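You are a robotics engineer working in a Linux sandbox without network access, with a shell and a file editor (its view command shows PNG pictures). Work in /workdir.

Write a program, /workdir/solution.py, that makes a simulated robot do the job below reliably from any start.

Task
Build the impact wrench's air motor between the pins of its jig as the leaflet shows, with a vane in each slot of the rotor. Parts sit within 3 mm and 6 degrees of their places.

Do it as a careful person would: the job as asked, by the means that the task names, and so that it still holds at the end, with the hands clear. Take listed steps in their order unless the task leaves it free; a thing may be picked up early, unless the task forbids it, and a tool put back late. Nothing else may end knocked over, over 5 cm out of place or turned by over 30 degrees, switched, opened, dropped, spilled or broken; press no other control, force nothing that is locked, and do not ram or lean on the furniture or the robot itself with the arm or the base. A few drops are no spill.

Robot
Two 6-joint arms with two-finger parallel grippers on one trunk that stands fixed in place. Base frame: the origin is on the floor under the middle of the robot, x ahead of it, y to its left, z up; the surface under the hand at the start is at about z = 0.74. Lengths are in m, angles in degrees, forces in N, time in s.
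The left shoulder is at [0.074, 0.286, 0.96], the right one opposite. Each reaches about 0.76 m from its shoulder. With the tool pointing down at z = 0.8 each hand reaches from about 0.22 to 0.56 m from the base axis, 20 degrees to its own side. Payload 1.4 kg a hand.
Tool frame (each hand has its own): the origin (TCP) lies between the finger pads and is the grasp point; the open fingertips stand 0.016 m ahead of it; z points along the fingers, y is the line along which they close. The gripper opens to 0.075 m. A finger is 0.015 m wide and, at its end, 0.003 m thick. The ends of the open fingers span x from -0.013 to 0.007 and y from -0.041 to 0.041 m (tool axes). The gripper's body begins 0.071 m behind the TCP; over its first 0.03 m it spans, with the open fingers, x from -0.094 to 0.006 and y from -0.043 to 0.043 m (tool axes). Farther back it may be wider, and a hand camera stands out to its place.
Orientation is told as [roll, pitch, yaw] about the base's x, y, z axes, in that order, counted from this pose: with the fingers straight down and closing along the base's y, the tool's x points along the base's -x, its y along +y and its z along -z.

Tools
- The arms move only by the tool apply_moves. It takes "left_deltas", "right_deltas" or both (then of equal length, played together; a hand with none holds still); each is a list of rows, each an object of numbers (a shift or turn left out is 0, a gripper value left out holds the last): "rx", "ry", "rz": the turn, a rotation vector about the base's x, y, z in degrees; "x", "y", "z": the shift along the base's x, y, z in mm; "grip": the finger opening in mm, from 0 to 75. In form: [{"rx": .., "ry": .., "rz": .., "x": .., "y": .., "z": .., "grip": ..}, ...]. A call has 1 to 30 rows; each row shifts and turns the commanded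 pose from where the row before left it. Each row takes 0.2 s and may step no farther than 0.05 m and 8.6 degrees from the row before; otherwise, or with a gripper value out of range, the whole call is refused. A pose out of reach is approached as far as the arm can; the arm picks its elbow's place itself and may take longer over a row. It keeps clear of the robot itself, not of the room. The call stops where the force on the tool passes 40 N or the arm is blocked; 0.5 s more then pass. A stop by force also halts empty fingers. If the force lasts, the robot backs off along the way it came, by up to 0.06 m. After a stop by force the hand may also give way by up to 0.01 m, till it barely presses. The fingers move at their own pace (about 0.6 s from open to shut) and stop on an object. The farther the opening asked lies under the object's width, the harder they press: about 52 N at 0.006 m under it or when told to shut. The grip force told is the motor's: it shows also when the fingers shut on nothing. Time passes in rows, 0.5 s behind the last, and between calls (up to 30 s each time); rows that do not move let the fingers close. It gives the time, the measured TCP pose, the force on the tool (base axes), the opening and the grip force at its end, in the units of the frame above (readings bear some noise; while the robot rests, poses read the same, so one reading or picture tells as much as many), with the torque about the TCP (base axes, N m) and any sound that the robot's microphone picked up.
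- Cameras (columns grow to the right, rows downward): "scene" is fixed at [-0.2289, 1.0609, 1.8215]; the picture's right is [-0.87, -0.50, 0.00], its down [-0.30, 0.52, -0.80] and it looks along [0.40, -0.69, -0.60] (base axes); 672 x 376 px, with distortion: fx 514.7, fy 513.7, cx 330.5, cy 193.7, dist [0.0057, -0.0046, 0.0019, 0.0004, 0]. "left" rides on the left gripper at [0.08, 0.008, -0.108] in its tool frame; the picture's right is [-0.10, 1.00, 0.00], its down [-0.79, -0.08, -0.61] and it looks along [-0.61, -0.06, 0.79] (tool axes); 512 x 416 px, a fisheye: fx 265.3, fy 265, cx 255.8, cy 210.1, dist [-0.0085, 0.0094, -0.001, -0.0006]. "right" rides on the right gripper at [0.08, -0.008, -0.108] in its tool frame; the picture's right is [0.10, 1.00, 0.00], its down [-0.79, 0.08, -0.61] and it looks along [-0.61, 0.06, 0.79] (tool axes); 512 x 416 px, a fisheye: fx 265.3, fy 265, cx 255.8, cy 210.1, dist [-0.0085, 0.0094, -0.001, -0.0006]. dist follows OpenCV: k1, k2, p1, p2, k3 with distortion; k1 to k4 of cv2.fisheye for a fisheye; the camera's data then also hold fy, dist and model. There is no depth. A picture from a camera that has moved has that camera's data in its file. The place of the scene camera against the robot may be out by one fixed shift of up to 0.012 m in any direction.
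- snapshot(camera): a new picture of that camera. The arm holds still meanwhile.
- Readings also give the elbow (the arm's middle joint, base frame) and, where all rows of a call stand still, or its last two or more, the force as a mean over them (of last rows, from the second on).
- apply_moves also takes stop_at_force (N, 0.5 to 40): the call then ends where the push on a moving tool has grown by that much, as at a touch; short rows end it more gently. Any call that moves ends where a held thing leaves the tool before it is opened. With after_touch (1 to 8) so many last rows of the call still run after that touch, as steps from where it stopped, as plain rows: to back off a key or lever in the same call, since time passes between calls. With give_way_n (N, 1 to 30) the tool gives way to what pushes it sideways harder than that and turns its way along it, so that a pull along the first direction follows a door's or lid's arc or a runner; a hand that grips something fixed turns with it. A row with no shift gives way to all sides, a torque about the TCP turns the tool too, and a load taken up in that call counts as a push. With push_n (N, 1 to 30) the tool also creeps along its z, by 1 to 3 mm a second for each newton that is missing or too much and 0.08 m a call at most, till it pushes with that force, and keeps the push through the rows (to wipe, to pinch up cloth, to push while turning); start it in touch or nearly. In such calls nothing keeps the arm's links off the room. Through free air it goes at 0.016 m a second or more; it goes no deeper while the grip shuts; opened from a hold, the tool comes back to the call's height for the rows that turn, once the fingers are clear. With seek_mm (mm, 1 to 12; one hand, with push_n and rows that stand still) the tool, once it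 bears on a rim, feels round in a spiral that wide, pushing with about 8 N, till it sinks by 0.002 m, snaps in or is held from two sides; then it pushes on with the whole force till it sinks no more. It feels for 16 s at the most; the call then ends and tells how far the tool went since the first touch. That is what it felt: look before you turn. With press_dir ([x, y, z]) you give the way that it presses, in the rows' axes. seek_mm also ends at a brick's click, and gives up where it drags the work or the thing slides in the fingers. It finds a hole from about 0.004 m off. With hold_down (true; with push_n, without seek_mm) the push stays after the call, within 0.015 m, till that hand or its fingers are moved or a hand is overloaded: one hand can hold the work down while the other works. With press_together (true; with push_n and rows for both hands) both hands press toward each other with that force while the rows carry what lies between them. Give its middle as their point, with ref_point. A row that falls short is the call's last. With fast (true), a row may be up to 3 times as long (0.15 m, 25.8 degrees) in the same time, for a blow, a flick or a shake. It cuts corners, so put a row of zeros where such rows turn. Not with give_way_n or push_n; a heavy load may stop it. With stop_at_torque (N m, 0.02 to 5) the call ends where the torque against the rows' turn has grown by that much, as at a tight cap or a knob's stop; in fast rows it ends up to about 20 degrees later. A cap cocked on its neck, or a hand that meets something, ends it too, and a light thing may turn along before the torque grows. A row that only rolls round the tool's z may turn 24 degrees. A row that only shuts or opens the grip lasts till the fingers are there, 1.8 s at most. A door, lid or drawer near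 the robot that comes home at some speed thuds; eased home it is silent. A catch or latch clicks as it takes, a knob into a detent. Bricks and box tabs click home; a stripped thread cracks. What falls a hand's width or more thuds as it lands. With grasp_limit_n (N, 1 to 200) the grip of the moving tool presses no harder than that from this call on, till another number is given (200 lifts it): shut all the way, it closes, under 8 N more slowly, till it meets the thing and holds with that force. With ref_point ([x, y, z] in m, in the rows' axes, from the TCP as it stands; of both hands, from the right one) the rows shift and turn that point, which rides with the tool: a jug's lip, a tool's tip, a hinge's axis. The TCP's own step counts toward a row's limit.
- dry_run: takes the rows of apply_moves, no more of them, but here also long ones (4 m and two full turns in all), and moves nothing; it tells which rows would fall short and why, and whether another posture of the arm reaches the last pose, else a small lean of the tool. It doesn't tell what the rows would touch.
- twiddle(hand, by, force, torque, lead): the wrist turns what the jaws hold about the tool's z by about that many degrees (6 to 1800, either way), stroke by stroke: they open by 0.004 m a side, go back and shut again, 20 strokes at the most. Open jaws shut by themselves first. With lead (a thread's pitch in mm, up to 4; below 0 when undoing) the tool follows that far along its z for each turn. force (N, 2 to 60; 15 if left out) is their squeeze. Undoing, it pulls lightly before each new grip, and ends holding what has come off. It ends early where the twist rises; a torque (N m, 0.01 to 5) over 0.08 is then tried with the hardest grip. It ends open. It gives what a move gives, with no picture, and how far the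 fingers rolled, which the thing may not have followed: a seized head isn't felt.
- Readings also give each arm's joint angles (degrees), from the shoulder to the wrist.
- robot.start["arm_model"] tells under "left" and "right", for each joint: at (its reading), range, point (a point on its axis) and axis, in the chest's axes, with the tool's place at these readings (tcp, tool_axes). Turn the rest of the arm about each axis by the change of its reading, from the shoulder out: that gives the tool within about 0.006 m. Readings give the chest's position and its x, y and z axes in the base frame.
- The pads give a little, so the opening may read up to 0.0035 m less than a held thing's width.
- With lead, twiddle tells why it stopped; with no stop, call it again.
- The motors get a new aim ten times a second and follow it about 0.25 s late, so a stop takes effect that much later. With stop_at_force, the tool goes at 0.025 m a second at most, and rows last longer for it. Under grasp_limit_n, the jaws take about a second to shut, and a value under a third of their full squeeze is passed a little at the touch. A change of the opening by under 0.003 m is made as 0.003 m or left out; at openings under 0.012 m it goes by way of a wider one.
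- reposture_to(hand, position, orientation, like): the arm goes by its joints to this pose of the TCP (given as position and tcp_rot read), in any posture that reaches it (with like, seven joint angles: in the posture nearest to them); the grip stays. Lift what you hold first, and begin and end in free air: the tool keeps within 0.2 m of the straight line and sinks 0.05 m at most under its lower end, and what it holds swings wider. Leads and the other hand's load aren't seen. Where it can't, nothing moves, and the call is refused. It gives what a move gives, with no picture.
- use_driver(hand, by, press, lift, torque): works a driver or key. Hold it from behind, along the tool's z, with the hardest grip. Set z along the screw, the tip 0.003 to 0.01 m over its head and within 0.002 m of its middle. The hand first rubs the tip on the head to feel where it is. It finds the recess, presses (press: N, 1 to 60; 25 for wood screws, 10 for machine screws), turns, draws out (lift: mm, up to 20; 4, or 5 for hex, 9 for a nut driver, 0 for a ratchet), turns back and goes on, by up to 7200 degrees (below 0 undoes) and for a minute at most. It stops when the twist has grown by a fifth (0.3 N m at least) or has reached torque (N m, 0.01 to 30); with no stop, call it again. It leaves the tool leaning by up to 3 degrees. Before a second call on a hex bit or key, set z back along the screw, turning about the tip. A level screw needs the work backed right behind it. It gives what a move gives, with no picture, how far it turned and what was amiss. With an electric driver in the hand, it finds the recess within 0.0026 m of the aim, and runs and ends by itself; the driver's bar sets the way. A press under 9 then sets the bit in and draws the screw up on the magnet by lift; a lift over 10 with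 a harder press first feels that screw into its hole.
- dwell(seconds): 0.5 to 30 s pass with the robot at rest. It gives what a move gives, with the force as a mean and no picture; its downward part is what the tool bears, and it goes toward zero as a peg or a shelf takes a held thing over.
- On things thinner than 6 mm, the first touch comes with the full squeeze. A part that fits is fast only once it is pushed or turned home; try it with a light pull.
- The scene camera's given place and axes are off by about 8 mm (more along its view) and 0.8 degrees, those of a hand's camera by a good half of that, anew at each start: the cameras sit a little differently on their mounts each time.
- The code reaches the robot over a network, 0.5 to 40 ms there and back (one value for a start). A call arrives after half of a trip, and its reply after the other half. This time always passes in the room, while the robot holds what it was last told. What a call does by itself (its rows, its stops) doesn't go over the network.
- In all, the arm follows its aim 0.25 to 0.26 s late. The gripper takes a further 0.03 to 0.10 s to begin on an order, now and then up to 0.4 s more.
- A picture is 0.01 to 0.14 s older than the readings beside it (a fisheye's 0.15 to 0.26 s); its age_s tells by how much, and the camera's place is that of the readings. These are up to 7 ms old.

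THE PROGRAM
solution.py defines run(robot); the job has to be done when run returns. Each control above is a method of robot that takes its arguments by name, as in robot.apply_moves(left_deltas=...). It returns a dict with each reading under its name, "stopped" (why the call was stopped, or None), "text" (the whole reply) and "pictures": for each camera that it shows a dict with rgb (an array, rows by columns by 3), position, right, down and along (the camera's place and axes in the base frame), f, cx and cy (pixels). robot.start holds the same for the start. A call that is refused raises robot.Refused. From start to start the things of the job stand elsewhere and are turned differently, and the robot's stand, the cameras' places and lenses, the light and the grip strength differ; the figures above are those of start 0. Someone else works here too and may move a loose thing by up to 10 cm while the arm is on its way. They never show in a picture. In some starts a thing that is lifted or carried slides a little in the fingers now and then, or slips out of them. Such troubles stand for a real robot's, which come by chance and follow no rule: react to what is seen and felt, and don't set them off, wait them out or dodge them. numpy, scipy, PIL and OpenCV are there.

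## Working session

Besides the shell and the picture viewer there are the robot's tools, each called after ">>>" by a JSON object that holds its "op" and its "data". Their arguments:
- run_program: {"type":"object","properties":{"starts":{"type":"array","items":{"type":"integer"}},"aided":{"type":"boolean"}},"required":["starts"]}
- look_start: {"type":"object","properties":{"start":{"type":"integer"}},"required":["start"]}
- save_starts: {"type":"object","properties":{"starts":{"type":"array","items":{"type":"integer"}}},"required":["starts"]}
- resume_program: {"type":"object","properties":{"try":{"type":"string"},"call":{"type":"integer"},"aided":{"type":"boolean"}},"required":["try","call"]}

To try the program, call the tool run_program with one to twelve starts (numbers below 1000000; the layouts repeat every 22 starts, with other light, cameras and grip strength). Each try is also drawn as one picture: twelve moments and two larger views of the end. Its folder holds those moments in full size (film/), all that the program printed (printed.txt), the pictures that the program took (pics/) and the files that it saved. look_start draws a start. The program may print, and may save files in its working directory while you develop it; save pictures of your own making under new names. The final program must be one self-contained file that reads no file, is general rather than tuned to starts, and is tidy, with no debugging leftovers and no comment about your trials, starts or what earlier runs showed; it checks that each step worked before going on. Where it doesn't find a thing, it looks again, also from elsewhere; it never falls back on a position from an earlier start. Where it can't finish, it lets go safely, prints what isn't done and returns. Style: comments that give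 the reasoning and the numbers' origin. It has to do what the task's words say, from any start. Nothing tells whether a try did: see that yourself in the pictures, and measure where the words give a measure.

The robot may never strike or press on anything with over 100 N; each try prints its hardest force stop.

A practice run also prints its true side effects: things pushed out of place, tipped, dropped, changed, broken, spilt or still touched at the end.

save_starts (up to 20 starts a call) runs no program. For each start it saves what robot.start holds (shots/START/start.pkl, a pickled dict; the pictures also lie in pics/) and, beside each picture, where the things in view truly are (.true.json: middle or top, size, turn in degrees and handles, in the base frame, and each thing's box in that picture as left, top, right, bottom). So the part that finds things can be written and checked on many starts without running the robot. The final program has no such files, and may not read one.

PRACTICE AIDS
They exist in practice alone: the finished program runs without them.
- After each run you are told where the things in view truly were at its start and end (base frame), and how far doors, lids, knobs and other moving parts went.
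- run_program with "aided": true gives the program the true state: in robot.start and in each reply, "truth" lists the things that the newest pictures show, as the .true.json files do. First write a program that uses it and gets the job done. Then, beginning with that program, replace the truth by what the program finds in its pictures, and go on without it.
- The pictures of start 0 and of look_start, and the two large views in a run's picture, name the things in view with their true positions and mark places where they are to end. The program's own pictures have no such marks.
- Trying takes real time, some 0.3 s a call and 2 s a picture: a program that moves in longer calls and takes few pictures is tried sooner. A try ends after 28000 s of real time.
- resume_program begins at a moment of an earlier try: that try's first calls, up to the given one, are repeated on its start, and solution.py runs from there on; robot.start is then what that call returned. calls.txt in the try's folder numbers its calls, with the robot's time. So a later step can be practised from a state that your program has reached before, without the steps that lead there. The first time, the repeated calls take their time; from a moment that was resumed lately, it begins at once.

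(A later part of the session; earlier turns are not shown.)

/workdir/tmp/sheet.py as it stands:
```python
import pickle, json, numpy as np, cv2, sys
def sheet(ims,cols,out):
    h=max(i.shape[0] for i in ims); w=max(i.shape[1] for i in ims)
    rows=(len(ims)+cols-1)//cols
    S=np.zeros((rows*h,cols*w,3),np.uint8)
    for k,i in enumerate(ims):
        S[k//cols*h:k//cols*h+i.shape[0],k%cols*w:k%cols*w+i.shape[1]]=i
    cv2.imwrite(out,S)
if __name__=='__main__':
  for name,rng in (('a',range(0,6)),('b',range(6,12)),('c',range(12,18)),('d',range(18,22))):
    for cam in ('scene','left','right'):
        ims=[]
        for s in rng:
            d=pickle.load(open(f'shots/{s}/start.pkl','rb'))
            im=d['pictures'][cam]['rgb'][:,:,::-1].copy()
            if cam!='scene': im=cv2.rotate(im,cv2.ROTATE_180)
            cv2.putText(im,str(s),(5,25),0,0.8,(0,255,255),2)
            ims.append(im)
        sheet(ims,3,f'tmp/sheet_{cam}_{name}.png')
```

```bash
cd /workdir && cat src/10_geom.py src/20_shapes.py src/25_parts.py
```

```text
import cv2
import numpy as np
from scipy.spatial import ConvexHull
from scipy.spatial.transform import Rotation

# ---------------------------------------------------------------- geometry (mm, degrees)

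EX, EY, EZ = np.eye(3)


def unit(v):
    return v / np.maximum(np.linalg.norm(v, axis=-1, keepdims=True), 1e-12)


def turn(vector):
    """Rotation matrix of a rotation vector in degrees."""
    return Rotation.from_rotvec(vector, degrees=True).as_matrix()


def turn_of(matrix):
    return Rotation.from_matrix(matrix).as_rotvec(degrees=True)


def turn_onto(a, b):
    """The smallest rotation that takes direction a to direction b."""
    axis = np.cross(a, b)
    return turn(unit(axis) * np.degrees(np.arctan2(np.linalg.norm(axis), a @ b)))


def heading(v):
    return np.degrees(np.arctan2(v[1], v[0]))


def level(angle):
    """The level unit vector with this heading."""
    return np.array([np.cos(np.radians(angle)), np.sin(np.radians(angle)), 0.0])


def wrap(angle, period=360.0):
    return (angle + period / 2) % period - period / 2


class Pose:
    """A rigid transform; `pose @ points` maps them from its own frame to its parent's."""

    def __init__(self, p=(0, 0, 0), R=np.eye(3)):
        self.p, self.R = np.array(p, float), np.array(R, float)

    def __matmul__(self, other):
        if isinstance(other, Pose):
            return Pose(self.R @ other.p + self.p, self.R @ other.R)
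        return np.asarray(other, float) @ self.R.T + self.p

    def inv(self):
        return Pose(-self.R.T @ self.p, self.R.T)

    def moved(self, shift=(0, 0, 0), by=(0, 0, 0)):
        """Shifted, and turned about its own origin, both along the parent's axes."""
        return Pose(self.p + shift, turn(by) @ self.R)

    def minus(self, other):
        """The shift and the turn that lead from `other` to this pose, as six numbers."""
        return np.r_[self.p - other.p, turn_of(self.R @ other.R.T)]

    @property
    def yaw(self):
        return heading((turn_onto(self.R[:, 2], EZ) @ self.R)[:, 0])

    @property
    def tilt(self):
        return np.degrees(np.arccos(np.clip(self.R[2, 2], -1, 1)))


def upright(p, yaw=0.0):
    return Pose(p, turn(EZ * yaw))


# ---------------------------------------------------------------- shapes: edges to look for, solids that hide them

class Round:
    """A solid cylinder or a tube along z, for telling what it hides."""

    def __init__(self, radius, z0, z1, centre=(0, 0), bore=0.0):
        self.radius, self.z0, self.z1, self.centre, self.bore = radius, z0, z1, np.array(centre, float), bore

    def _span(self, start, step, radius):
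        """The stretch of start + t * step that lies within this radius of the axis."""
        o, d = start[:, :2] - self.centre, step[:, :2]
        a = (d * d).sum(1) + 1e-9
        mid = -(o * d).sum(1) / a
        half = mid ** 2 - ((o * o).sum(1) - radius ** 2) / a
        half = np.where(half > 0, np.sqrt(np.abs(half)), -1.0)
        return mid - half, mid + half

    def hides(self, points, eye, grow):
        step = eye - points
        dz = np.where(np.abs(step[:, 2]) < 1e-6, 1e-6, step[:, 2])
        ta, tb = (self.z0 - grow - points[:, 2]) / dz, (self.z1 + grow - points[:, 2]) / dz
        t0, t1 = self._span(points, step, self.radius + grow)
        t0 = np.maximum(np.maximum(t0, np.minimum(ta, tb)), 0)
        t1 = np.minimum(np.minimum(t1, np.maximum(ta, tb)), 1)
        hit = t0 < t1
        if self.bore:
            b0, b1 = self._span(points, step, self.bore - grow)
            hit &= (t0 < b0) | (t1 > b1)
        return hit


class Hull:
    """The convex hull of some corners, for telling what it hides."""

    def __init__(self, corners):
        self.planes = np.unique(ConvexHull(corners).equations.round(6), axis=0)

    def hides(self, points, eye, grow):
        outside = points @ self.planes[:, :3].T + self.planes[:, 3] - grow
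        rate = (eye - points) @ self.planes[:, :3].T
        t = -outside / np.where(np.abs(rate) < 1e-9, 1e-9, rate)
        return np.where(rate < 0, t, 0).max(1).clip(0) < np.where(rate >= 0, t, 1).min(1).clip(None, 1)


def block(x0, x1, y0, y1, z0, z1):
    return Hull([(x, y, z) for x in (x0, x1) for y in (y0, y1) for z in (z0, z1)])


# An edge is sampled as rows of seven numbers: a point, the edge's direction, and its kind.
# The kind tells what is known of its two sides: seen from the camera, the side to the left
# of the direction is the brighter, the bluer, ... one. (Weights of red, green and blue.)
ANY, BRIGHT, DARK, BLUE, RED, NOT_GREEN = range(6)
KINDS = unit(np.array([(0, 0, 0), (1, 1, 1), (-1, -1, -1), (-0.3, -0.7, 1), (1, -0.8, -0.2), (0.7, -1, 0.3)], np.float32))


def line(a, b, kind=ANY, step=2.0, margin=0.6):
    a, b = np.array(a, float), np.array(b, float)
    length = np.linalg.norm(b - a)
    count = max(2, int(round(length / step)))
    s = np.linspace(margin, length - margin, count)
    return np.c_[a + np.outer(s, (b - a) / length), np.tile(np.r_[(b - a) / length, kind], (count, 1))]


def path(corners, kind=ANY, step=2.0):
    return np.vstack([line(a, b, kind, step) for a, b in zip(corners, corners[1:])])


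def rectangle(x0, x1, y0, y1, z, kind=ANY, step=2.0):
    """Counter-clockwise from above, so that the kind tells of the inside; likewise for arcs."""
    return path([(x0, y0, z), (x1, y0, z), (x1, y1, z), (x0, y1, z), (x0, y0, z)], kind, step)


def arc(radius, z, kind=ANY, first=0.0, last=360.0, step=2.0, centre=(0, 0)):
    count = max(3, int(np.radians(last - first) * radius / step))
    a = np.radians(first + (last - first) * (np.arange(count) + 0.5) / count)
    c, s = np.cos(a), np.sin(a)
    return np.c_[centre[0] + radius * c, centre[1] + radius * s, z + 0 * a, -s, c, 0 * a, kind + 0 * a]


def flanks(radius, z0, z1, eye, kind=ANY, step=2.0, centre=(0, 0)):
    """The two outlines of a cylinder's side as seen from `eye`."""
    to_eye = eye[:2] - centre
    distance = np.linalg.norm(to_eye)
    if distance < 1.2 * radius:
        return np.zeros((0, 7))
    spread = np.degrees(np.arccos(radius / distance))
    left, right = (np.r_[centre, 0] + radius * level(heading(to_eye) + side * spread) for side in (-1, 1))
    return np.vstack([line(left + EZ * z1, left + EZ * z0, kind, step), line(right + EZ * z0, right + EZ * z1, kind, step)])


def placed(edges, pose):
    return np.c_[pose @ edges[:, :3], edges[:, 3:6] @ pose.R.T, edges[:, 6]]


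def spun(edges, angles):
    """Copies of some edges, turned about z."""
    return np.vstack([placed(edges, upright((0, 0, 0), a)) for a in angles])


# ---------------------------------------------------------------- the things, as measured in close-up pictures
# Each stands upright in its own frame, with the origin in the middle of its underside.

def facing(eye, radius, centre=(0, 0)):
    """The headings between which a cylinder's side faces the eye."""
    to_eye = eye[:2] - centre
    spread = np.degrees(np.arccos(min(0.99, radius / max(np.linalg.norm(to_eye), 1e-6))))
    return heading(to_eye) - spread, heading(to_eye) + spread


def off_slots(edges, count, half_width):
    """Without the samples that fall into one of `count` radial slots, the first of which lies along x."""
    angle = wrap(np.degrees(np.arctan2(edges[:, 1], edges[:, 0])), 360 / count)
    return edges[np.hypot(edges[:, 0], edges[:, 1]) * np.abs(np.sin(np.radians(angle))) > half_width + 0.5]


class Hand:
    """The gripper in the tool frame, at one opening."""

    def __init__(self, opening):
        self.half = opening / 2
        self.solids = [block(-94, 8, -62, 62, -140, -58)]
        for side in (1, -1):
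            ends = [(6.5, 16, 2.7), (-6.5, 16, 2.7), (6.5, -10, 7.2), (-26, -10, 7.2)]
            roots = [(6.5, -10, 7.2), (-26, -10, 7.2), (6.5, -50, 23.5), (-58, -37, 18), (6.5, -62, 23.5), (-88, -62, 23.5)]
            for corners in (ends, roots):
                self.solids.append(Hull([(x, side * (self.half + y), z) for x, z, thick in corners for y in (0, thick)]))

    def edges(self, eye):
        """The fingers' outlines: their outer edge on the camera's side, the tip, and the far edge of the pad."""
        outer = [(6.5, 22.1, -46), (6.5, 7.2, -10), (6.5, 2.65, 15.8), (6.5, 0.45, 15.8)]
        inner = [(-7.0, 0.45, 15), (-20, 0.45, 0), (-33, 0.45, -20)]
        return np.vstack([path([(x, side * (self.half + y), z) for x, y, z in corners[::side]], DARK)
                          for side in (1, -1) for corners in (outer, inner)])


class Jig:
    """The blue plate with its seat; the two pins stand on the y axis."""
    HALF_X, HALF_Y, BASE, SEAT_R, SEAT, HOLE_R = 41.1, 48.9, 3.8, 28.2, 12.8, 6.7
    SCREW_X, SCREW_Y, SCREW_Z, SCREW_R = 33.3, 41.1, 7.0, 3.8
    LABEL_0, LABEL_1, LABEL_Y = -39.4, -29.65, 25.75
    PIN_Y, PIN_R, PIN_TOP = 25.0, 1.85, 82.0

    def __init__(self):
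        self.solids = [block(-self.HALF_X, self.HALF_X, -self.HALF_Y, self.HALF_Y, 0, self.BASE),
                       Round(self.SEAT_R, 0, self.SEAT, bore=self.HOLE_R)]
        self.solids += [Round(self.PIN_R, 0, self.PIN_TOP, (0, y)) for y in (-self.PIN_Y, self.PIN_Y)]

    def edges(self, eye):
        rim = rectangle(-self.HALF_X, self.HALF_X, -self.HALF_Y, self.HALF_Y, 0, BLUE, 2.5)
        rim[np.cross(rim[:, 3:6], eye - rim[:, :3])[:, 2] > 0, 2] = self.BASE  # far sides show their upper edge
        out = [rim, rectangle(self.LABEL_0, self.LABEL_1, -self.LABEL_Y, self.LABEL_Y, self.BASE, BRIGHT, 2.5),
               arc(self.SEAT_R, self.SEAT, step=3), arc(self.HOLE_R, self.SEAT, DARK)]
        out += [arc(self.SCREW_R, self.SCREW_Z, BRIGHT, centre=(a * self.SCREW_X, b * self.SCREW_Y))
                for a in (-1, 1) for b in (-1, 1)]
        out += [flanks(self.PIN_R, self.SEAT + 2, self.PIN_TOP - 3, eye, step=2.5, centre=(0, y))
                for y in (-self.PIN_Y, self.PIN_Y)]
        return np.vstack(out)


class Ring:
    """What the end plates and the cylinder share: a round outside with two notches on the x axis."""
    RADIUS, NOTCH_R, NOTCH_HALF = 27.0, 23.0, 2.5
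    SYMMETRY = 180

    def __init__(self):
        self.solids = [Round(self.RADIUS, 0, self.HEIGHT, bore=self.BORE)]

    def notches(self, eye):
        r, y, z = self.NOTCH_R, self.NOTCH_HALF, self.HEIGHT
        x = np.sqrt(self.RADIUS ** 2 - y ** 2)
        notch = [path([(x, y, z), (r, y, z), (r, -y, z), (x, -y, z)], self.NOTCH, 0.9),
                 line((x, y, 0), (x, y, z), self.NOTCH), line((x, -y, z), (x, -y, 0), self.NOTCH)]
        return spun(np.vstack(notch), (0, 180))

    def edges(self, eye):
        first, last = facing(eye, self.RADIUS)
        rim = [arc(self.RADIUS, self.HEIGHT, self.SHOULDER, first, last), arc(self.RADIUS, 0, self.FOOT, first, last),
               arc(self.RADIUS, self.HEIGHT, self.OUTLINE, last, first + 360), flanks(self.RADIUS, 0, self.HEIGHT, eye, self.FOOT)]
        return np.vstack([off_slots(np.vstack(rim), 2, self.NOTCH_HALF), self.notches(eye), self.face()])


class BlackPlate(Ring):
    NAME, HEIGHT, BORE = "black end plate", 12.0, 4.8
    OUTLINE, SHOULDER, FOOT, NOTCH = DARK, BRIGHT, DARK, ANY

    def face(self):
        return arc(self.BORE, self.HEIGHT, step=1.5)


class BronzePlate(Ring):
    NAME, HEIGHT, BORE, SEAL_IN, SEAL_OUT = "bronze end plate", 12.0, 5.5, 8.0, 11.7
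    OUTLINE, SHOULDER, FOOT, NOTCH = NOT_GREEN, BRIGHT, NOT_GREEN, DARK

    def face(self):
        return np.vstack([arc(self.BORE, self.HEIGHT, DARK), arc(self.SEAL_IN, self.HEIGHT, BRIGHT),
                          arc(self.SEAL_OUT, self.HEIGHT, DARK)])


class Cylinder(Ring):
    NAME, HEIGHT, BORE, BORE_X, BORE_Y = "cylinder", 40.0, 20.5, 0.0, 0.0
    OUTLINE, SHOULDER, FOOT, NOTCH = ANY, BRIGHT, DARK, DARK

    def face(self):
        return np.vstack([arc(self.BORE, self.HEIGHT - 0.5, DARK, centre=(self.BORE_X, self.BORE_Y)),
                          arc(self.BORE, 0, BRIGHT, centre=(self.BORE_X, self.BORE_Y))])


class Rotor:
    """The origin is under the slotted body; the stub hangs below it, the splined shaft stands on it."""
    NAME, SYMMETRY = "rotor", 60
    RADIUS, HEIGHT, SLOT_R, SLOT_HALF = 18.0, 40.0, 6.5, 2.0
    SHAFT_R, SHAFT_TOP, STUB_R, STUB = 4.8, 61.0, 4.5, 11.0

    def __init__(self):
        self.solids = [Round(self.RADIUS, 0, self.HEIGHT), Round(self.SHAFT_R, 0, self.SHAFT_TOP),
                       Round(self.STUB_R, -self.STUB, 0)]

    def edges(self, eye):
        r, y, z = self.SLOT_R, self.SLOT_HALF, self.HEIGHT
        x = np.sqrt(self.RADIUS ** 2 - y ** 2)
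        slot = [path([(x, y, z), (r, y, z), (r, -y, z), (x, -y, z)], DARK, 1.2),
                line((x, y, 0), (x, y, z), DARK, 3), line((x, -y, z), (x, -y, 0), DARK, 3)]
        slots = spun(np.vstack(slot), range(0, 360, 60))
        # A slot seen from the side is too narrow to show both of its edges.
        aslant = (unit(slots[:, :2]) * unit(eye[:2] - slots[:, :2])).sum(1) < 0.35
        rim = off_slots(np.vstack([arc(self.RADIUS, z), arc(self.RADIUS, 0)]), 6, y)
        return np.vstack([slots[~(aslant & (slots[:, 2] < z - 0.1))], rim, flanks(self.RADIUS, 0, z, eye),
                          flanks(self.SHAFT_R, z, self.SHAFT_TOP, eye), arc(self.SHAFT_R, self.SHAFT_TOP, step=1.5),
                          flanks(self.STUB_R, -self.STUB, 0, eye), arc(self.STUB_R, -self.STUB, step=1.5)])


class Vane:
    """Wide along x, thin along y."""
    NAME, SYMMETRY = "vane", 180
    HALF_X, HALF_Y, HEIGHT = 5.5, 1.5, 40.0

    def __init__(self):
        self.solids = [block(-self.HALF_X, self.HALF_X, -self.HALF_Y, self.HALF_Y, 0, self.HEIGHT)]

    def edges(self, eye):
        return box_outline((self.HALF_X, self.HALF_Y, self.HEIGHT), eye, RED, 1.2)


def box_outline(size, eye, kind, step):
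    """The edges of a box (half length, half width, height) at which a seen face meets an unseen one."""
    half, middle = np.array(size) * [1, 1, 0.5], EZ * size[2] / 2
    seen = lambda normal: normal @ (eye - middle) > np.abs(normal) @ half
    out = []
    for front in np.vstack([np.eye(3), -np.eye(3)]):
        for back in np.vstack([np.eye(3), -np.eye(3)]):
            if front @ back == 0 and seen(front) and not seen(back):
                along = np.cross(front, back)
                out.append(line(middle + (front + back - along) * half, middle + (front + back + along) * half, kind, step))
    return np.vstack(out)


class Rack:
    """The wooden block: six slots that hold a vane each, wide along x, and a hole for the rotor's stub."""
    HALF_X, HALF_Y, HEIGHT = 52.0, 82.0, 18.0
    HOLE, SLOT_FLOOR = (0.0, 48.0), 4.0
    SLOTS = [(x, y) for x in (35.0, 0.0, -35.0) for y in (-62.0, -17.0)]

    def __init__(self):
        self.solids = [block(-self.HALF_X, self.HALF_X, -self.HALF_Y, self.HALF_Y, 0, self.HEIGHT)]

    def edges(self, eye):
        top = rectangle(-self.HALF_X, self.HALF_X, -self.HALF_Y, self.HALF_Y, self.HEIGHT, BRIGHT, 4)
        near = np.cross(top[:, 3:6], eye - top[:, :3])[:, 2] < 0
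        return np.vstack([box_outline((self.HALF_X, self.HALF_Y, self.HEIGHT), eye, RED, 4), top[near]])
```

```bash
cd /workdir && cat src/30_view.py dev/common.py dev/kin.py dev/explib.py dev/v.py
```

```text
# ---------------------------------------------------------------- pictures

class View:
    """One picture of a hand camera (a fisheye), and the camera's pose."""

    def __init__(self, picture, pose=None):
        self.rgb = np.asarray(picture["rgb"]).astype(np.float32)
        # The square root evens out the contrast of edges in dark and in bright places.
        self.tone = cv2.GaussianBlur(16 * np.sqrt(self.rgb + 8), (0, 0), 0.7)
        self.slopes = [cv2.Sobel(self.tone, -1, *d, scale=0.125) for d in ((1, 0), (0, 1))]
        self.focal = np.array([picture["f"], picture.get("fy", picture["f"])], float)
        self.middle = np.array([picture["cx"], picture["cy"]], float)
        self.lens = np.r_[np.asarray(picture["dist"], float)[3::-1], 1.0]
        axes = np.column_stack([picture["right"], picture["down"], picture["along"]])
        self.told = Pose(1000 * np.asarray(picture["position"]), Rotation.from_matrix(axes).as_matrix())
        self.pose = pose or self.told

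    def pixels(self, points):
        q = (points - self.pose.p) @ self.pose.R
        r = np.maximum(np.hypot(q[..., 0], q[..., 1]), 1e-9)
        angle = np.arctan2(r, q[..., 2])
        return q[..., :2] * (angle * np.polyval(self.lens, angle ** 2) / r)[..., None] * self.focal + self.middle

    def rays(self, pixels):
        q = (np.asarray(pixels, float) - self.middle) / self.focal
        r = np.maximum(np.linalg.norm(q, axis=-1), 1e-9)
        angle = r
        for _ in range(4):
            angle = r / np.polyval(self.lens, angle ** 2)
        return np.concatenate([q * (np.sin(angle) / r)[..., None], np.cos(angle)[..., None]], -1) @ self.pose.R.T

    def shows(self, pixels, margin=4):
        """Inside the frame, and inside the lens's image circle (275 px across its radius)."""
        height, width = self.rgb.shape[:2]
        return ((pixels > margin).all(-1) & (pixels < np.array([width, height]) - 1 - margin).all(-1)
                & (np.linalg.norm(pixels - self.middle, axis=-1) < 272 - margin))

    def sample(self, image, pixels):
        flat = pixels.reshape(len(pixels), -1, 2).astype(np.float32)
        values = cv2.remap(image, flat, None, cv2.INTER_CUBIC, borderMode=cv2.BORDER_REPLICATE)
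        return values.reshape(pixels.shape[:-1] + image.shape[2:])

    def trace(self, edges):
        """Where edges lie in the picture, and the unit vector from each toward its left side."""
        at = self.pixels(edges[:, :3])
        along = unit(self.pixels(edges[:, :3] + 0.1 * edges[:, 3:6]) - at)
        return at, along[:, ::-1] * [1, -1]

    def find_edges(self, at, across, kinds, reach):
        """How far across (px) the nearest clear edge lies from each place, and its contrast."""
        offsets = np.arange(-reach - 1.5, reach + 1.6, 0.5)
        grid = at[:, None] + offsets[None, :, None] * across[:, None]
        along = (across[:, ::-1] * [-1, 1])[:, None]
        profile = sum(self.sample(self.tone, grid + s * along) for s in (-1, 0, 1)) / 3
        slope = contrast(profile[:, 2:] - profile[:, :-2], kinds)
        before, here, after = slope[:, :-2], slope[:, 1:-1], slope[:, 2:]
        offsets = offsets[2:-2]
        merit = np.where((here >= before) & (here > after), here / (here + 10), 0)
        merit = merit * np.exp(-0.5 * (offsets / (0.7 * reach + 0.3)) ** 2)
        best = (np.arange(len(at)), merit.argmax(1))
        bend = np.maximum(2 * here[best] - before[best] - after[best], 1e-6)
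        fine = np.clip((after[best] - before[best]) / (2 * bend), -0.5, 0.5)
        return offsets[best[1]] + 0.5 * fine, np.where(merit[best] > 0, here[best], 0)


def contrast(change, kinds):
    """How much of a change of colour (edges first, colours last) is of each edge's kind."""
    shape = (-1,) + (1,) * (change.ndim - 2)
    signed = (change * KINDS[kinds.astype(int)].reshape(shape + (3,))).sum(-1)
    return np.where(kinds.reshape(shape) == ANY, np.linalg.norm(change, axis=-1), np.maximum(signed, 0))


def hidden(points, eye, things, grow):
    """Which points one of the (shape, pose) things hides from `eye`."""
    out = np.zeros(len(points), bool)
    for shape, pose in things:
        back = pose.inv()
        local, local_eye = back @ points, back @ eye
        for solid in shape.solids:
            out |= solid.hides(local, local_eye, grow)
    return out


def visible_edges(view, shape, pose, others=()):
    """The edges of a shape (in its own frame) that the camera should see."""
    edges = shape.edges(pose.inv() @ view.pose.p)
    points = pose @ edges[:, :3]
    keep = view.shows(view.pixels(points)) & ~hidden(points, view.pose.p, [(shape, pose)], -0.3)
    # Other things are taken a little larger, so that their outlines are not mistaken for this one's.
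    keep &= ~hidden(points, view.pose.p, others, 0.8)
    return edges[keep]


def edge_equations(view, edges, origin, reach):
    """For edges placed in the room: how far (px) the picture wants each moved, how the six
    numbers of a move about `origin` do that, and how clear each edge is (0 to 1)."""
    at, across = view.trace(edges)
    offset, strength = view.find_edges(at, across, edges[:, 6], reach)
    points = edges[:, :3]
    slope = np.column_stack([((view.pixels(points + 0.1 * e) - at) * across).sum(1) for e in (EX, EY, EZ)]) / 0.1
    rows = np.c_[slope, np.radians(np.cross(points - origin, slope))]
    return offset, rows, strength ** 2 / (strength ** 2 + 3.0 ** 2)


class Fit:
    """A pose found in a picture. `score` is the share of the expected edges that were there,
    `count` how many were expected, `information` the inverse covariance that they give."""

    def __init__(self, pose, score=0.0, count=0, information=np.zeros((6, 6))):
        self.pose, self.score, self.count, self.information = pose, score, count, information


def fit(view, shape, pose, spread, others=(), reaches=(4, 3, 2, 1.5, 1.2), expected=None):
    """Moves a shape till its edges lie on the picture's.

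    `spread` tells how far it may lie from `expected`: six deviations, or their covariance.
    """
    expected = expected or pose
    spread = np.asarray(spread, float)
    prior = np.diag(spread ** -2.0) if spread.ndim == 1 else np.linalg.inv(spread)
    for reach in reaches:
        edges = placed(visible_edges(view, shape, pose, others), pose)
        if len(edges) < 8:
            return Fit(pose)
        offset, rows, clear = edge_equations(view, edges, pose.p, reach)
        pull, step = prior @ expected.minus(pose), np.zeros(6)
        for scale in (0.6, 0.4, 0.3, 0.3):
            weight = clear / (1 + ((offset - rows @ step) / (scale * reach)) ** 2) ** 2
            # Neighbouring samples err together, so each counts as if good to 1 px only.
            information = rows.T @ (rows * weight[:, None])
            step = np.linalg.solve(information + prior, rows.T @ (weight * offset) + pull)
        pose = pose.moved(step[:3], step[3:])
    score = np.mean(clear * np.exp(-0.5 * ((offset - rows @ step) / 0.6) ** 2))
    return Fit(pose, score, len(edges), information)


def slide_to_edges(view, shape, pose, radius, others=(), keep=3):
    """The best few poses among those that differ from `pose` by a shift in the picture of up to `radius` px."""
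    edges = placed(visible_edges(view, shape, pose, others), pose)
    if len(edges) < 8:
        return []
    edges = edges[::max(1, len(edges) // 150)]
    at, across = view.trace(edges)
    gx, gy = view.slopes
    steps = np.arange(-radius, radius + 1)
    u = np.clip(np.round(at[:, 0, None, None]).astype(int) + steps[None, None, :], 0, gx.shape[1] - 1)
    v = np.clip(np.round(at[:, 1, None, None]).astype(int) + steps[None, :, None], 0, gx.shape[0] - 1)
    nx, ny = (across[:, k, None, None, None].astype(np.float32) for k in (0, 1))
    su, sv = gx[v, u], gy[v, u]
    with_it, against = contrast(su * nx + sv * ny, edges[:, 6]), np.linalg.norm(su * ny - sv * nx, axis=3)
    merit = (np.maximum(with_it - against, 0) / (with_it + 4)).mean(0)
    peaks = np.argwhere(merit == cv2.dilate(merit, np.ones((5, 5))))
    peaks = peaks[np.argsort(-merit[tuple(peaks.T)])[:keep]]
    middle = edges[:, :3].mean(0)
    distance = np.linalg.norm(middle - view.pose.p)
    rays = view.rays(view.pixels(middle) + steps[peaks[:, ::-1]])
    return [pose.moved(view.pose.p + distance * ray - middle) for ray in rays]

import sys, glob, pickle, json, os
sys.path.insert(0,'/workdir/tmp'); sys.path.insert(0,'/workdir/dev')
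from sheet import sheet
for _f in sorted(glob.glob('/workdir/src/*.py')): exec(compile(open(_f).read(),_f,'exec'))
np.set_printoptions(precision=2,suppress=True,linewidth=170)
def overlay(view,items,sc=3,crop=None,gamma=0.7,rot=True,pad=25):
    """items: list of world edge arrays"""
    pts=[view.pixels(e[:,:3]) for e in items]
    if crop is None:
        a=np.vstack(pts); lo=np.maximum(a.min(0)-pad,0).astype(int); hi=np.minimum(a.max(0)+pad,[512,416]).astype(int); crop=[*lo,*hi]
    im=(255*(view.rgb[crop[1]:crop[3],crop[0]:crop[2],::-1]/255)**gamma).astype(np.uint8)
    if sc is None or sc>20: sc=min(8,(sc or 600)/max(im.shape[:2]))
    im=cv2.resize(im,None,fx=sc,fy=sc,interpolation=cv2.INTER_CUBIC)
    cols=[(0,0,255),(255,0,255),(255,255,0),(0,255,255),(0,255,0),(255,0,0)]
    for k,p in enumerate(pts):
        for q in p: cv2.circle(im,tuple((((q-crop[:2]+.5)*sc-.5)*16).astype(int)),14,cols[k%6],-1,cv2.LINE_AA,4)
    return cv2.rotate(im,cv2.ROTATE_180) if rot else im
from kin import rpy2R
def mount0(h):
    sg=1 if h=='left' else -1
    return Pose([80,7.7*sg,-108.3],Rotation.from_matrix(np.array([[-97*sg,995,0],[-787,-77*sg,-612],[-609,-60*sg,791]]).T/1000).as_matrix())
def calib(pic,h,w=75):
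    v=View(pic,mount0(h)); sh=Hand(w); sh.solids=[]
    c=[fit(v,sh,p,[4,4,4,.45,.45,.45],reaches=(6,4,3,2,1.5,1.2),expected=Pose()) for dz in (-7,0,7) for p in slide_to_edges(v,sh,Pose(dz*mount0(h).R[:,2]),28,keep=1)]
    f=max(c,key=lambda f:f.score); return f.pose.inv()@mount0(h),f.score
def search(v,sh,pose,spread,others=(),radius=40,yaws=(0,),depths=(-10,0,10),keep=2):
    c=[]
    for y in yaws:
        for dz in depths:
            p0=Pose(pose.p+dz*unit(pose.p-v.pose.p),pose.R@turn(EZ*y))
            c+=[fit(v,sh,p,spread,others,reaches=(5,4,3,2,1.5,1.2)) for p in slide_to_edges(v,sh,p0,radius,others,keep=keep)]
    return max(c,key=lambda f:f.score) if c else Fit(pose)
def fit_dims(cls,names,obs,iters=(2,1.5,1.5,1.2,1.2,1.2),prior=.5):
    """obs: list of [view, pose, others]"""
    def make(d):
        s=cls.__new__(cls); s.__dict__.update(zip(names,d)); s.__init__(); return s
    d=np.array([getattr(cls,n) for n in names],float)
    for reach in iters:
        H=np.eye(len(d))*prior; g=np.zeros(len(d)); K=[]; rs=[]; sh=make(d); shs=[make(d+1e-4*e) for e in np.eye(len(d))]
        for v,pose,others in obs:
            eye=pose.inv()@v.pose.p; e=sh.edges(eye); P=pose@e[:,:3]
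            keep=v.shows(v.pixels(P))&~hidden(P,v.pose.p,[(sh,pose)],-.3)&~hidden(P,v.pose.p,others,.8)
            off,B,clear=edge_equations(v,placed(e,pose),pose.p,reach); w=np.sqrt(clear)*keep/(1+(off/(.4*reach))**2)
            def dP(s):
                e2=s.edges(eye)
                return ((e2[:,:3]-e[:,:3])@pose.R.T/1e-4*B[:,:3]).sum(1) if len(e2)==len(e) else np.zeros(len(e))
            A=np.column_stack([dP(s) for s in shs])*w[:,None]; B=B*w[:,None]; r=off*w; rs.append(off[keep&(clear>.6)])
            Bi=np.linalg.solve(B.T@B+np.eye(6)*.2,B.T); Ap=A-B@Bi@A; H+=Ap.T@Ap; g+=Ap.T@(r-B@Bi@r); K.append((A,Bi,r))
        dd=np.linalg.solve(H,g); d=d+dd
        for o,(A,Bi,r) in zip(obs,K): y=Bi@(r-A@dd); o[1]=o[1].moved(y[:3],y[3:])
    print(cls.__name__,dict(zip(names,d.round(2).tolist())),'med',np.median(np.abs(np.concatenate(rs))).round(3))
    return make(d)
import numpy as np
from scipy.spatial.transform import Rotation as Rot
R0=np.diag([-1.,1.,-1.])
def rpy2R(rpy): return Rot.from_euler('xyz',rpy,degrees=True).as_matrix()@R0
def rodr(v):
    t=np.linalg.norm(v)
    if t<1e-12: return np.eye(3)
    k=v/t; K=np.array([[0,-k[2],k[1]],[k[2],0,-k[0]],[-k[1],k[0],0]])
    return np.eye(3)+np.sin(t)*K+(1-np.cos(t))*K@K
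class Kin:
    def __init__(s,m,chest=(0,0,0.96)):
        i=[0,1,3,4,5,6]
        s.at=np.radians(np.array(m['at'])[i]); s.lim=np.radians(np.array(m['range'])[i])
        s.pt=np.array(m['point'])[i]+chest; s.ax=np.array(m['axis'])[i]; s.ax/=np.linalg.norm(s.ax,axis=1)[:,None]
        s.tcp=np.array(m['tcp'])+chest; s.R=Rot.from_matrix(np.array(m['tool_axes']).T).as_matrix()
    def fk(s,q):
        R=np.eye(3); t=np.zeros(3); P=[];A=[]
        for k in range(6):
            P.append(R@s.pt[k]+t); A.append(R@s.ax[k])
            Rk=rodr(s.ax[k]*(q[k]-s.at[k])); t=t+R@(s.pt[k]-Rk@s.pt[k]); R=R@Rk
        return R@s.tcp+t,R@s.R,np.array(P),np.array(A)
    def ik(s,p,R,q=None):
        q=s.at.copy() if q is None else q.copy()
        for it in range(60):
            pc,Rc,P,A=s.fk(q)
            e=np.r_[p-pc,0.2*Rot.from_matrix(R@Rc.T).as_rotvec()]
            if np.linalg.norm(e)<1e-5: break
            J=np.vstack([np.cross(A,pc-P).T,0.2*A.T])
            dq=J.T@np.linalg.solve(J@J.T+1e-4*np.eye(6),e)
            dq*=min(1,0.4/np.abs(dq).max())
            q=np.clip(q+dq,s.lim[:,0],s.lim[:,1])
        return q,np.linalg.norm(e)
import os, sys, time, pickle
import numpy as np, cv2
from scipy.spatial.transform import Rotation as Rot
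R0=np.diag([-1.,1.,-1.])
def rpy2R(rpy): return Rot.from_euler('xyz',rpy,degrees=True).as_matrix()@R0
def R2rpy(R): return Rot.from_matrix(R@R0).as_euler('xyz',degrees=True)
class X:
    def __init__(s,robot):
        s.r=robot; s.last=robot.start; s.log=[]
        s.cmd={h:(np.array(s.last[h+'_position']),rpy2R(s.last[h+'_tcp_rot'])) for h in('left','right')}
    def rows(s,h,p,rpy,step=0.04,rstep=8,grip=None,n=None):
        p0,Ra=s.cmd[h]; p=np.array(p,float); Rb=rpy2R(rpy)
        rv=Rot.from_matrix(Rb@Ra.T).as_rotvec(degrees=True)
        n=n or int(max(1,np.ceil(np.linalg.norm(p-p0)/step),np.ceil(np.linalg.norm(rv)/rstep)))
        d=(p-p0)/n*1000; r=rv/n
        row=dict(x=d[0],y=d[1],z=d[2],rx=r[0],ry=r[1],rz=r[2])
        row={k:float(v) for k,v in row.items()}
        if grip is not None: row['grip']=grip
        s.cmd[h]=(p,Rb)
        return [dict(row) for _ in range(n)]
    def go(s,h,p,rpy,grip=None,step=0.04,n=None,**kw):
        rows=s.rows(h,p,rpy,grip=grip,step=step,n=n)
        o=s.r.apply_moves(**{h+'_deltas':rows},**kw); s.last=o
        print(h,'cmd',np.round(p,4),rpy,'->',o[h+'_position'],o[h+'_tcp_rot'],'F',o[h+'_contact_force'],'w',o[h+'_grip_width'],o['stopped'],'t',o['time_s'],list(o.get('pictures',{})))
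        return o
    def snap(s,c,tag=''):
        o=s.r.snapshot(camera=c); s.log.append((tag,c,o)); return o
    def save(s,name='log.pkl'):
        pickle.dump(s.log,open(name,'wb'))
import sys, cv2, numpy as np, json
sys.path.insert(0,'/workdir/tmp')
from sheet import sheet
# usage: v.py out cols scale files...
out,cols,sc=sys.argv[1],int(sys.argv[2]),float(sys.argv[3])
ims=[]
for f in sys.argv[4:]:
    crop=None
    if ':' in f: f,c=f.split(':'); crop=[int(v) for v in c.split(',')]
    im=cv2.imread(f)
    if crop: im=im[crop[1]:crop[3],crop[0]:crop[2]]
    if 'scene' not in f and 'film' not in f: im=cv2.rotate(im,cv2.ROTATE_180)
    im=cv2.resize(im,None,fx=sc,fy=sc,interpolation=cv2.INTER_CUBIC)
    cv2.putText(im,f.split('/')[-1][:-4],(5,20),0,0.6,(0,255,255),2)
    ims.append(im)
sheet(ims,cols,out)
```

```bash
cd /workdir && cat dev/exp3.py dev/exp2.py tmp/survey.py; ls runs runs/006_start0 runs/006_start0/pics | head -100; cat shots/0/pics/000_right.true.json | head -80
```

```text
SH={'left':np.array([0.06,0.3]),'right':np.array([0.06,-0.3])}
def run(robot):
    x=X(robot)
    K={h:Kin(robot.start['arm_model'][h]) for h in SH}
    def snap(h,tag):
        o=robot.dwell(seconds=0.5); s=robot.snapshot(camera=h); x.log.append((tag,h,s,o,x.cmd[h]))
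    def pose(h,t,dist,ang,pitch,dyaw=0,roll=0):
        t=np.array(t); d=t[:2]-SH[h]; yaw=np.degrees(np.arctan2(d[1],d[0]))+dyaw
        a=np.radians(ang); loc=np.array([0.08-dist*np.sin(a),0.008*(1 if h=='left' else -1),-0.108+dist*np.cos(a)])
        rpy=[roll,pitch,round(float(yaw),1)]; R=rpy2R(rpy); return t-R@loc,rpy
    jig=[0.5,0.005,0.755]
    for h,o,sg in (('right','left',1),('left','right',-1)):
        x.go(o,[0.25,0.42*sg,1.0],[0,0,20*sg])
        x.go(h,[0.42,-0.1*sg,0.95],[0,-20,30*sg])
        p,rpy=pose(h,jig,0.2,22,-25)
        for g in (75,50,25,10,0,75):
            x.go(h,p,rpy,grip=g); snap(h,'grip')
        if h=='right':
          yaw=np.radians(rpy[2])
          for ax in ([-np.sin(yaw),np.cos(yaw),0],[np.cos(yaw),np.sin(yaw),0],[0,0,1]):
            for d in (4,8,7,6,5,4,2,0,1,2,0):
                x.go(h,p+np.array(ax)*d/1000,rpy); snap(h,'small')
        for dist,ang,pitch,dyaw,roll in ((0.2,22,-25,25,0),(0.2,22,-25,-25,0),(0.2,22,-40,0,0),(0.2,10,-18,0,0),(0.28,10,-25,0,0),(0.28,10,-25,40,0),(0.28,10,-25,-40,0),(0.2,22,-28,0,12),(0.2,22,-28,0,-12),(0.25,0,-35,0,0),(0.2,22,-25,0,0)):
            p,rpy=pose(h,jig,dist,ang,pitch,dyaw,roll)
            if K[h].ik(p,rpy2R(rpy))[1]>1e-3 or p[2]<0.845: print('skip',p,rpy); continue
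            x.go(h,p,rpy); snap(h,'big')
    # each camera looks at the other hand's fingers from the side
    x.go('left',[0.33,0.16,0.95],[0,-45,-90]); x.go('right',[0.33,-0.08,0.93],[0,0,0],grip=30); snap('left','side'); 
    x.go('right',[0.33,-0.16,0.95],[0,-45,90],grip=75); x.go('left',[0.33,0.08,0.93],[0,0,0],grip=30); snap('right','side')
    x.save()
SH={'left':np.array([0.06,0.3]),'right':np.array([0.06,-0.3])}
def run(robot):
    x=X(robot)
    K={h:Kin(robot.start['arm_model'][h]) for h in SH}
    def view(h,t,dist,ang,pitch,dyaw=0,tag=''):
        t=np.array(t); d=t[:2]-SH[h]; yaw=np.degrees(np.arctan2(d[1],d[0]))+dyaw
        a=np.radians(ang); loc=np.array([0.08-dist*np.sin(a),0.008*(1 if h=='left' else -1),-0.108+dist*np.cos(a)])
        rpy=[0,pitch,round(yaw,1)]; R=rpy2R(rpy); p=t-R@loc
        q,e=K[h].ik(p,R); tip=p+R@[0,0,0.016]
        if e>1e-3 or tip[2]<0.765: print('skip',tag,e,tip); return
        up=np.array([0,0,max(0,0.87-p[2])])
        p0=x.cmd[h][0]
        if K[h].ik(p+up,R)[1]<1e-3: x.go(h,p+up,rpy)
        x.go(h,p,rpy); robot.dwell(seconds=0.5); x.snap(h,tag)
        if K[h].ik(p+up,R)[1]<1e-3: x.go(h,p+up,rpy)
    x.go('right',[0.25,-0.42,1.0],[0,0,-20])
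    jig=[0.505,0.0,0.76]
    view('left',[0.399,0.132,0.752],0.09,10,-40,tag='black')
    view('left',[0.399,0.132,0.752],0.15,10,0,tag='black')
    view('left',[0.528,0.141,0.752],0.09,15,-42,-10,tag='bronze')
    view('left',[0.528,0.141,0.752],0.15,25,-15,tag='bronze')
    view('left',[0.384,-0.029,0.78],0.08,10,-35,tag='cyl')
    view('left',[0.384,-0.029,0.78],0.12,10,-5,tag='cyl')
    view('left',jig,0.16,15,-25,tag='jig')
    view('left',jig,0.14,25,-35,tag='jig')
    x.go('left',[0.25,0.42,1.0],[0,0,20])
    view('right',jig,0.16,15,-25,tag='jig')
    view('right',jig,0.14,25,-35,tag='jig')
    view('right',[0.384,-0.029,0.78],0.08,10,-35,tag='cyl')
    view('right',[0.384,-0.029,0.78],0.12,0,0,tag='cyl')
    view('right',[0.511,-0.147,0.80],0.09,15,-35,tag='rotor')
    view('right',[0.511,-0.147,0.80],0.14,20,-10,tag='rotor')
    view('right',[0.40,-0.147,0.77],0.11,25,-40,-20,tag='vane')
    view('right',[0.40,-0.147,0.77],0.13,20,-10,-20,tag='vane')
    x.save()
import pickle, json, numpy as np, cv2
for s in range(0,26):
    th={}
    for c in ['scene','left','right']:
        for t in json.load(open(f'shots/{s}/pics/000_{c}.true.json'))['things']:
            th[(t['name'],tuple(t['centre']))]=t
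    d=pickle.load(open(f'shots/{s}/start.pkl','rb'))
    print('==',s,d['left_position'],d['right_position'],'scene',d['pictures']['scene']['position'],d['pictures']['scene']['f'],d['pictures']['scene']['rgb'].shape, 'chest', d['text'].split('chest position: ')[1][:30].split('\n')[0])
    nv=0
    for k,t in sorted(th.items()):
        if t['name']=='fibre vane': nv+=1; continue
        if any(w in t['name'] for w in ['plate','cylinder','rotor','rack','jig']):
            print('    ',t['name'],t['centre'],t['size'],t['yaw'],t['tilt'])
    print('     vanes',nv, sorted(set(t['name'] for t in th.values() if not any(w in t['name'] for w in ['plate','cylinder','rotor','rack','jig','vane']))))
runs:
002_start1
004_start0
005_start0
006_start0
006_start22
006_start44
007_start0

runs/006_start0:
calls.txt
film
film.png
log.pkl
pics
printed.txt
solution.py

runs/006_start0/pics:
000_left.json
000_left.png
000_right.json
000_right.png
000_scene.json
000_scene.png
006_right.json
006_right.png
009_right.json
009_right.png
013_right.json
013_right.png
016_right.json
016_right.png
019_right.json
019_right.png
023_right.json
023_right.png
026_right.json
026_right.png
029_right.json
029_right.png
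033_right.json
033_right.png
036_right.json
036_right.png
039_right.json
039_right.png
043_right.json
043_right.png
046_right.json
046_right.png
049_right.json
049_right.png
053_right.json
053_right.png
056_right.json
056_right.png
059_right.json
059_right.png
063_right.json
063_right.png
066_right.json
066_right.png
069_right.json
069_right.png
073_right.json
073_right.png
076_right.json
076_right.png
079_right.json
079_right.png
083_right.json
083_right.png
086_right.json
086_right.png
089_right.json
089_right.png
093_right.json
093_right.png
096_right.json
096_right.png
099_right.json
099_right.png
103_right.json
103_right.png
106_right.json
106_right.png
109_right.json
109_right.png
113_right.json
113_right.png
116_right.json
116_right.png
119_right.json
119_right.png
123_right.json
123_right.png
126_right.json
126_right.png
129_right.json
{"time_s": 0.0, "things": [{"name": "black end plate", "centre": [0.399, 0.132, 0.746], "size": [0.054, 0.054, 0.012], "yaw": -38.0, "tilt": 0, "foot_top_z": [0.74, 0.752], "box": [448, 160, 474, 190]}, {"name": "motor cylinder", "centre": [0.384, -0.029, 0.76], "size": [0.054, 0.054, 0.04], "yaw": -17.0, "tilt": 0, "foot_top_z": [0.74, 0.78], "box": [380, 135, 423, 180]}, {"name": "slotted rotor", "centre": [0.511, -0.147, 0.783], "size": [0.036, 0.036, 0.072], "yaw": -91.0, "tilt": 0, "foot_top_z": [0.747, 0.819], "box": [303, 209, 312, 238]}, {"name": "bronze end plate", "centre": [0.528, 0.141, 0.746], "size": [0.054, 0.054, 0.012], "yaw": -145.0, "tilt": 0, "foot_top_z": [0.74, 0.752], "box": [426, 218, 450, 241]}, {"name": "fibre vane", "centre": [0.401, -0.111, 0.764], "size": [0.011, 0.003, 0.04], "yaw": -91.0, "tilt": 0, "foot_top_z": [0.744, 0.784], "box": [348, 157, 361, 167]}, {"name": "fibre vane", "centre": [0.446, -0.111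, 0.764], "size": [0.011, 0.003, 0.04], "yaw": -91.0, "tilt": 0, "foot_top_z": [0.744, 0.784], "box": [341, 184, 352, 194]}, {"name": "fibre vane", "centre": [0.4, -0.146, 0.764], "size": [0.011, 0.003, 0.04], "yaw": -91.0, "tilt": 0, "foot_top_z": [0.744, 0.784], "box": [326, 154, 338, 164]}, {"name": "fibre vane", "centre": [0.445, -0.146, 0.764], "size": [0.011, 0.003, 0.04], "yaw": -91.0, "tilt": 0, "foot_top_z": [0.744, 0.784], "box": [319, 181, 331, 192]}, {"name": "fibre vane", "centre": [0.4, -0.181, 0.764], "size": [0.011, 0.003, 0.04], "yaw": -91.0, "tilt": 0, "foot_top_z": [0.744, 0.784], "box": [303, 151, 314, 161]}, {"name": "fibre vane", "centre": [0.445, -0.181, 0.764], "size": [0.011, 0.003, 0.04], "yaw": -91.0, "tilt": 0, "foot_top_z": [0.744, 0.784], "box": [297, 178, 307, 190]}, {"name": "chisel grease pot", "centre": [0.346, -0.337, 0.76], "size": [0.05, 0.05, 0.04], "yaw": -90.0, "tilt": 0, "foot_top_z": [0.74, 0.78], "box": [174, 86, 219, 130]}, {"name": "spare motor brush", "centre": [0.421, -0.377, 0.754], "size": [0.018, 0.01, 0.028], "yaw": -90.0, "tilt": 0, "foot_top_z": [0.74, 0.768], "box": [163, 147, 181, 161]}, {"name": "vane rack", "centre": [0.463, -0.147, 0.749], "size": [0.104, 0.164, 0.018], "yaw": -91.0, "tilt": 0, "foot_top_z": [0.74, 0.758], "box": [279, 134, 367, 232]}, {"name": "red pot lid", "centre": [0.348, -0.428, 0.745], "size": [0.056, 0.056, 0.011], "yaw": 90.0, "tilt": 0, "foot_top_z": [0.74, 0.751], "box": [120, 83, 162, 126]}, {"name": "spare motor brush", "centre": [0.421, -0.437, 0.754], "size": [0.018, 0.01, 0.028], "yaw": -90.0, "tilt": 0, "foot_top_z": [0.74, 0.768], "box": [127, 145, 145, 159]}, {"name": "care kit tray", "centre": [0.181, -0.432, 0.752], "size": [0.268, 0.2, 0.024], "yaw": -90.0, "tilt": 0, "foot_top_z":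 [0.74, 0.764], "box": [-6, -91, 243, 109]}]}
```

View /workdir/start0/pics/000_scene.png

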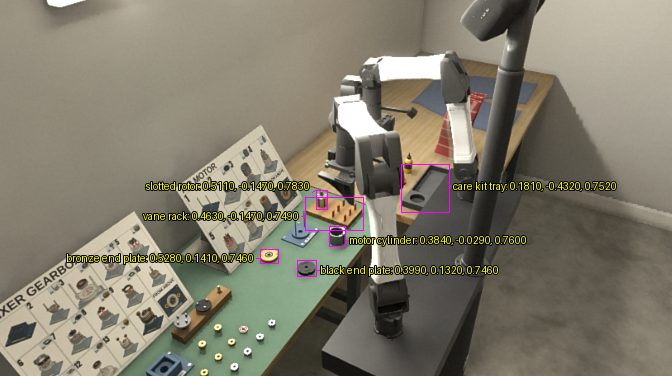

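```bash
cd /workdir && ls runs/005_start0/pics/*.png runs/007_start0/pics/*.png tmp/*.png; python dev/v.py tmp/o.png 3 1.2 $(ls runs/005_start0/pics/*.png | sed -n '4p;6p;8p;10p;16p;18p')
```

```text
runs/005_start0/pics/000_left.png
runs/005_start0/pics/000_right.png
runs/005_start0/pics/000_scene.png
runs/005_start0/pics/006_left.png
runs/005_start0/pics/011_left.png
runs/005_start0/pics/017_left.png
runs/005_start0/pics/023_left.png
runs/005_start0/pics/029_left.png
runs/005_start0/pics/035_left.png
runs/005_start0/pics/042_right.png
runs/005_start0/pics/048_right.png
runs/005_start0/pics/054_right.png
runs/005_start0/pics/059_right.png
runs/005_start0/pics/065_right.png
runs/005_start0/pics/071_right.png
runs/005_start0/pics/077_right.png
runs/007_start0/pics/000_left.png
runs/007_start0/pics/000_right.png
runs/007_start0/pics/000_scene.png
runs/007_start0/pics/005_right.png
runs/007_start0/pics/008_right.png
runs/007_start0/pics/011_right.png
runs/007_start0/pics/015_right.png
runs/007_start0/pics/018_right.png
runs/007_start0/pics/022_right.png
runs/007_start0/pics/025_right.png
runs/007_start0/pics/029_right.png
tmp/a.png
tmp/sheet_left_a.png
tmp/sheet_left_b.png
tmp/sheet_left_c.png
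tmp/sheet_left_d.png
tmp/sheet_right_a.png
tmp/sheet_right_b.png
tmp/sheet_right_c.png
tmp/sheet_right_d.png
tmp/sheet_scene_a.png
tmp/sheet_scene_b.png
tmp/sheet_scene_c.png
tmp/sheet_scene_d.png
```

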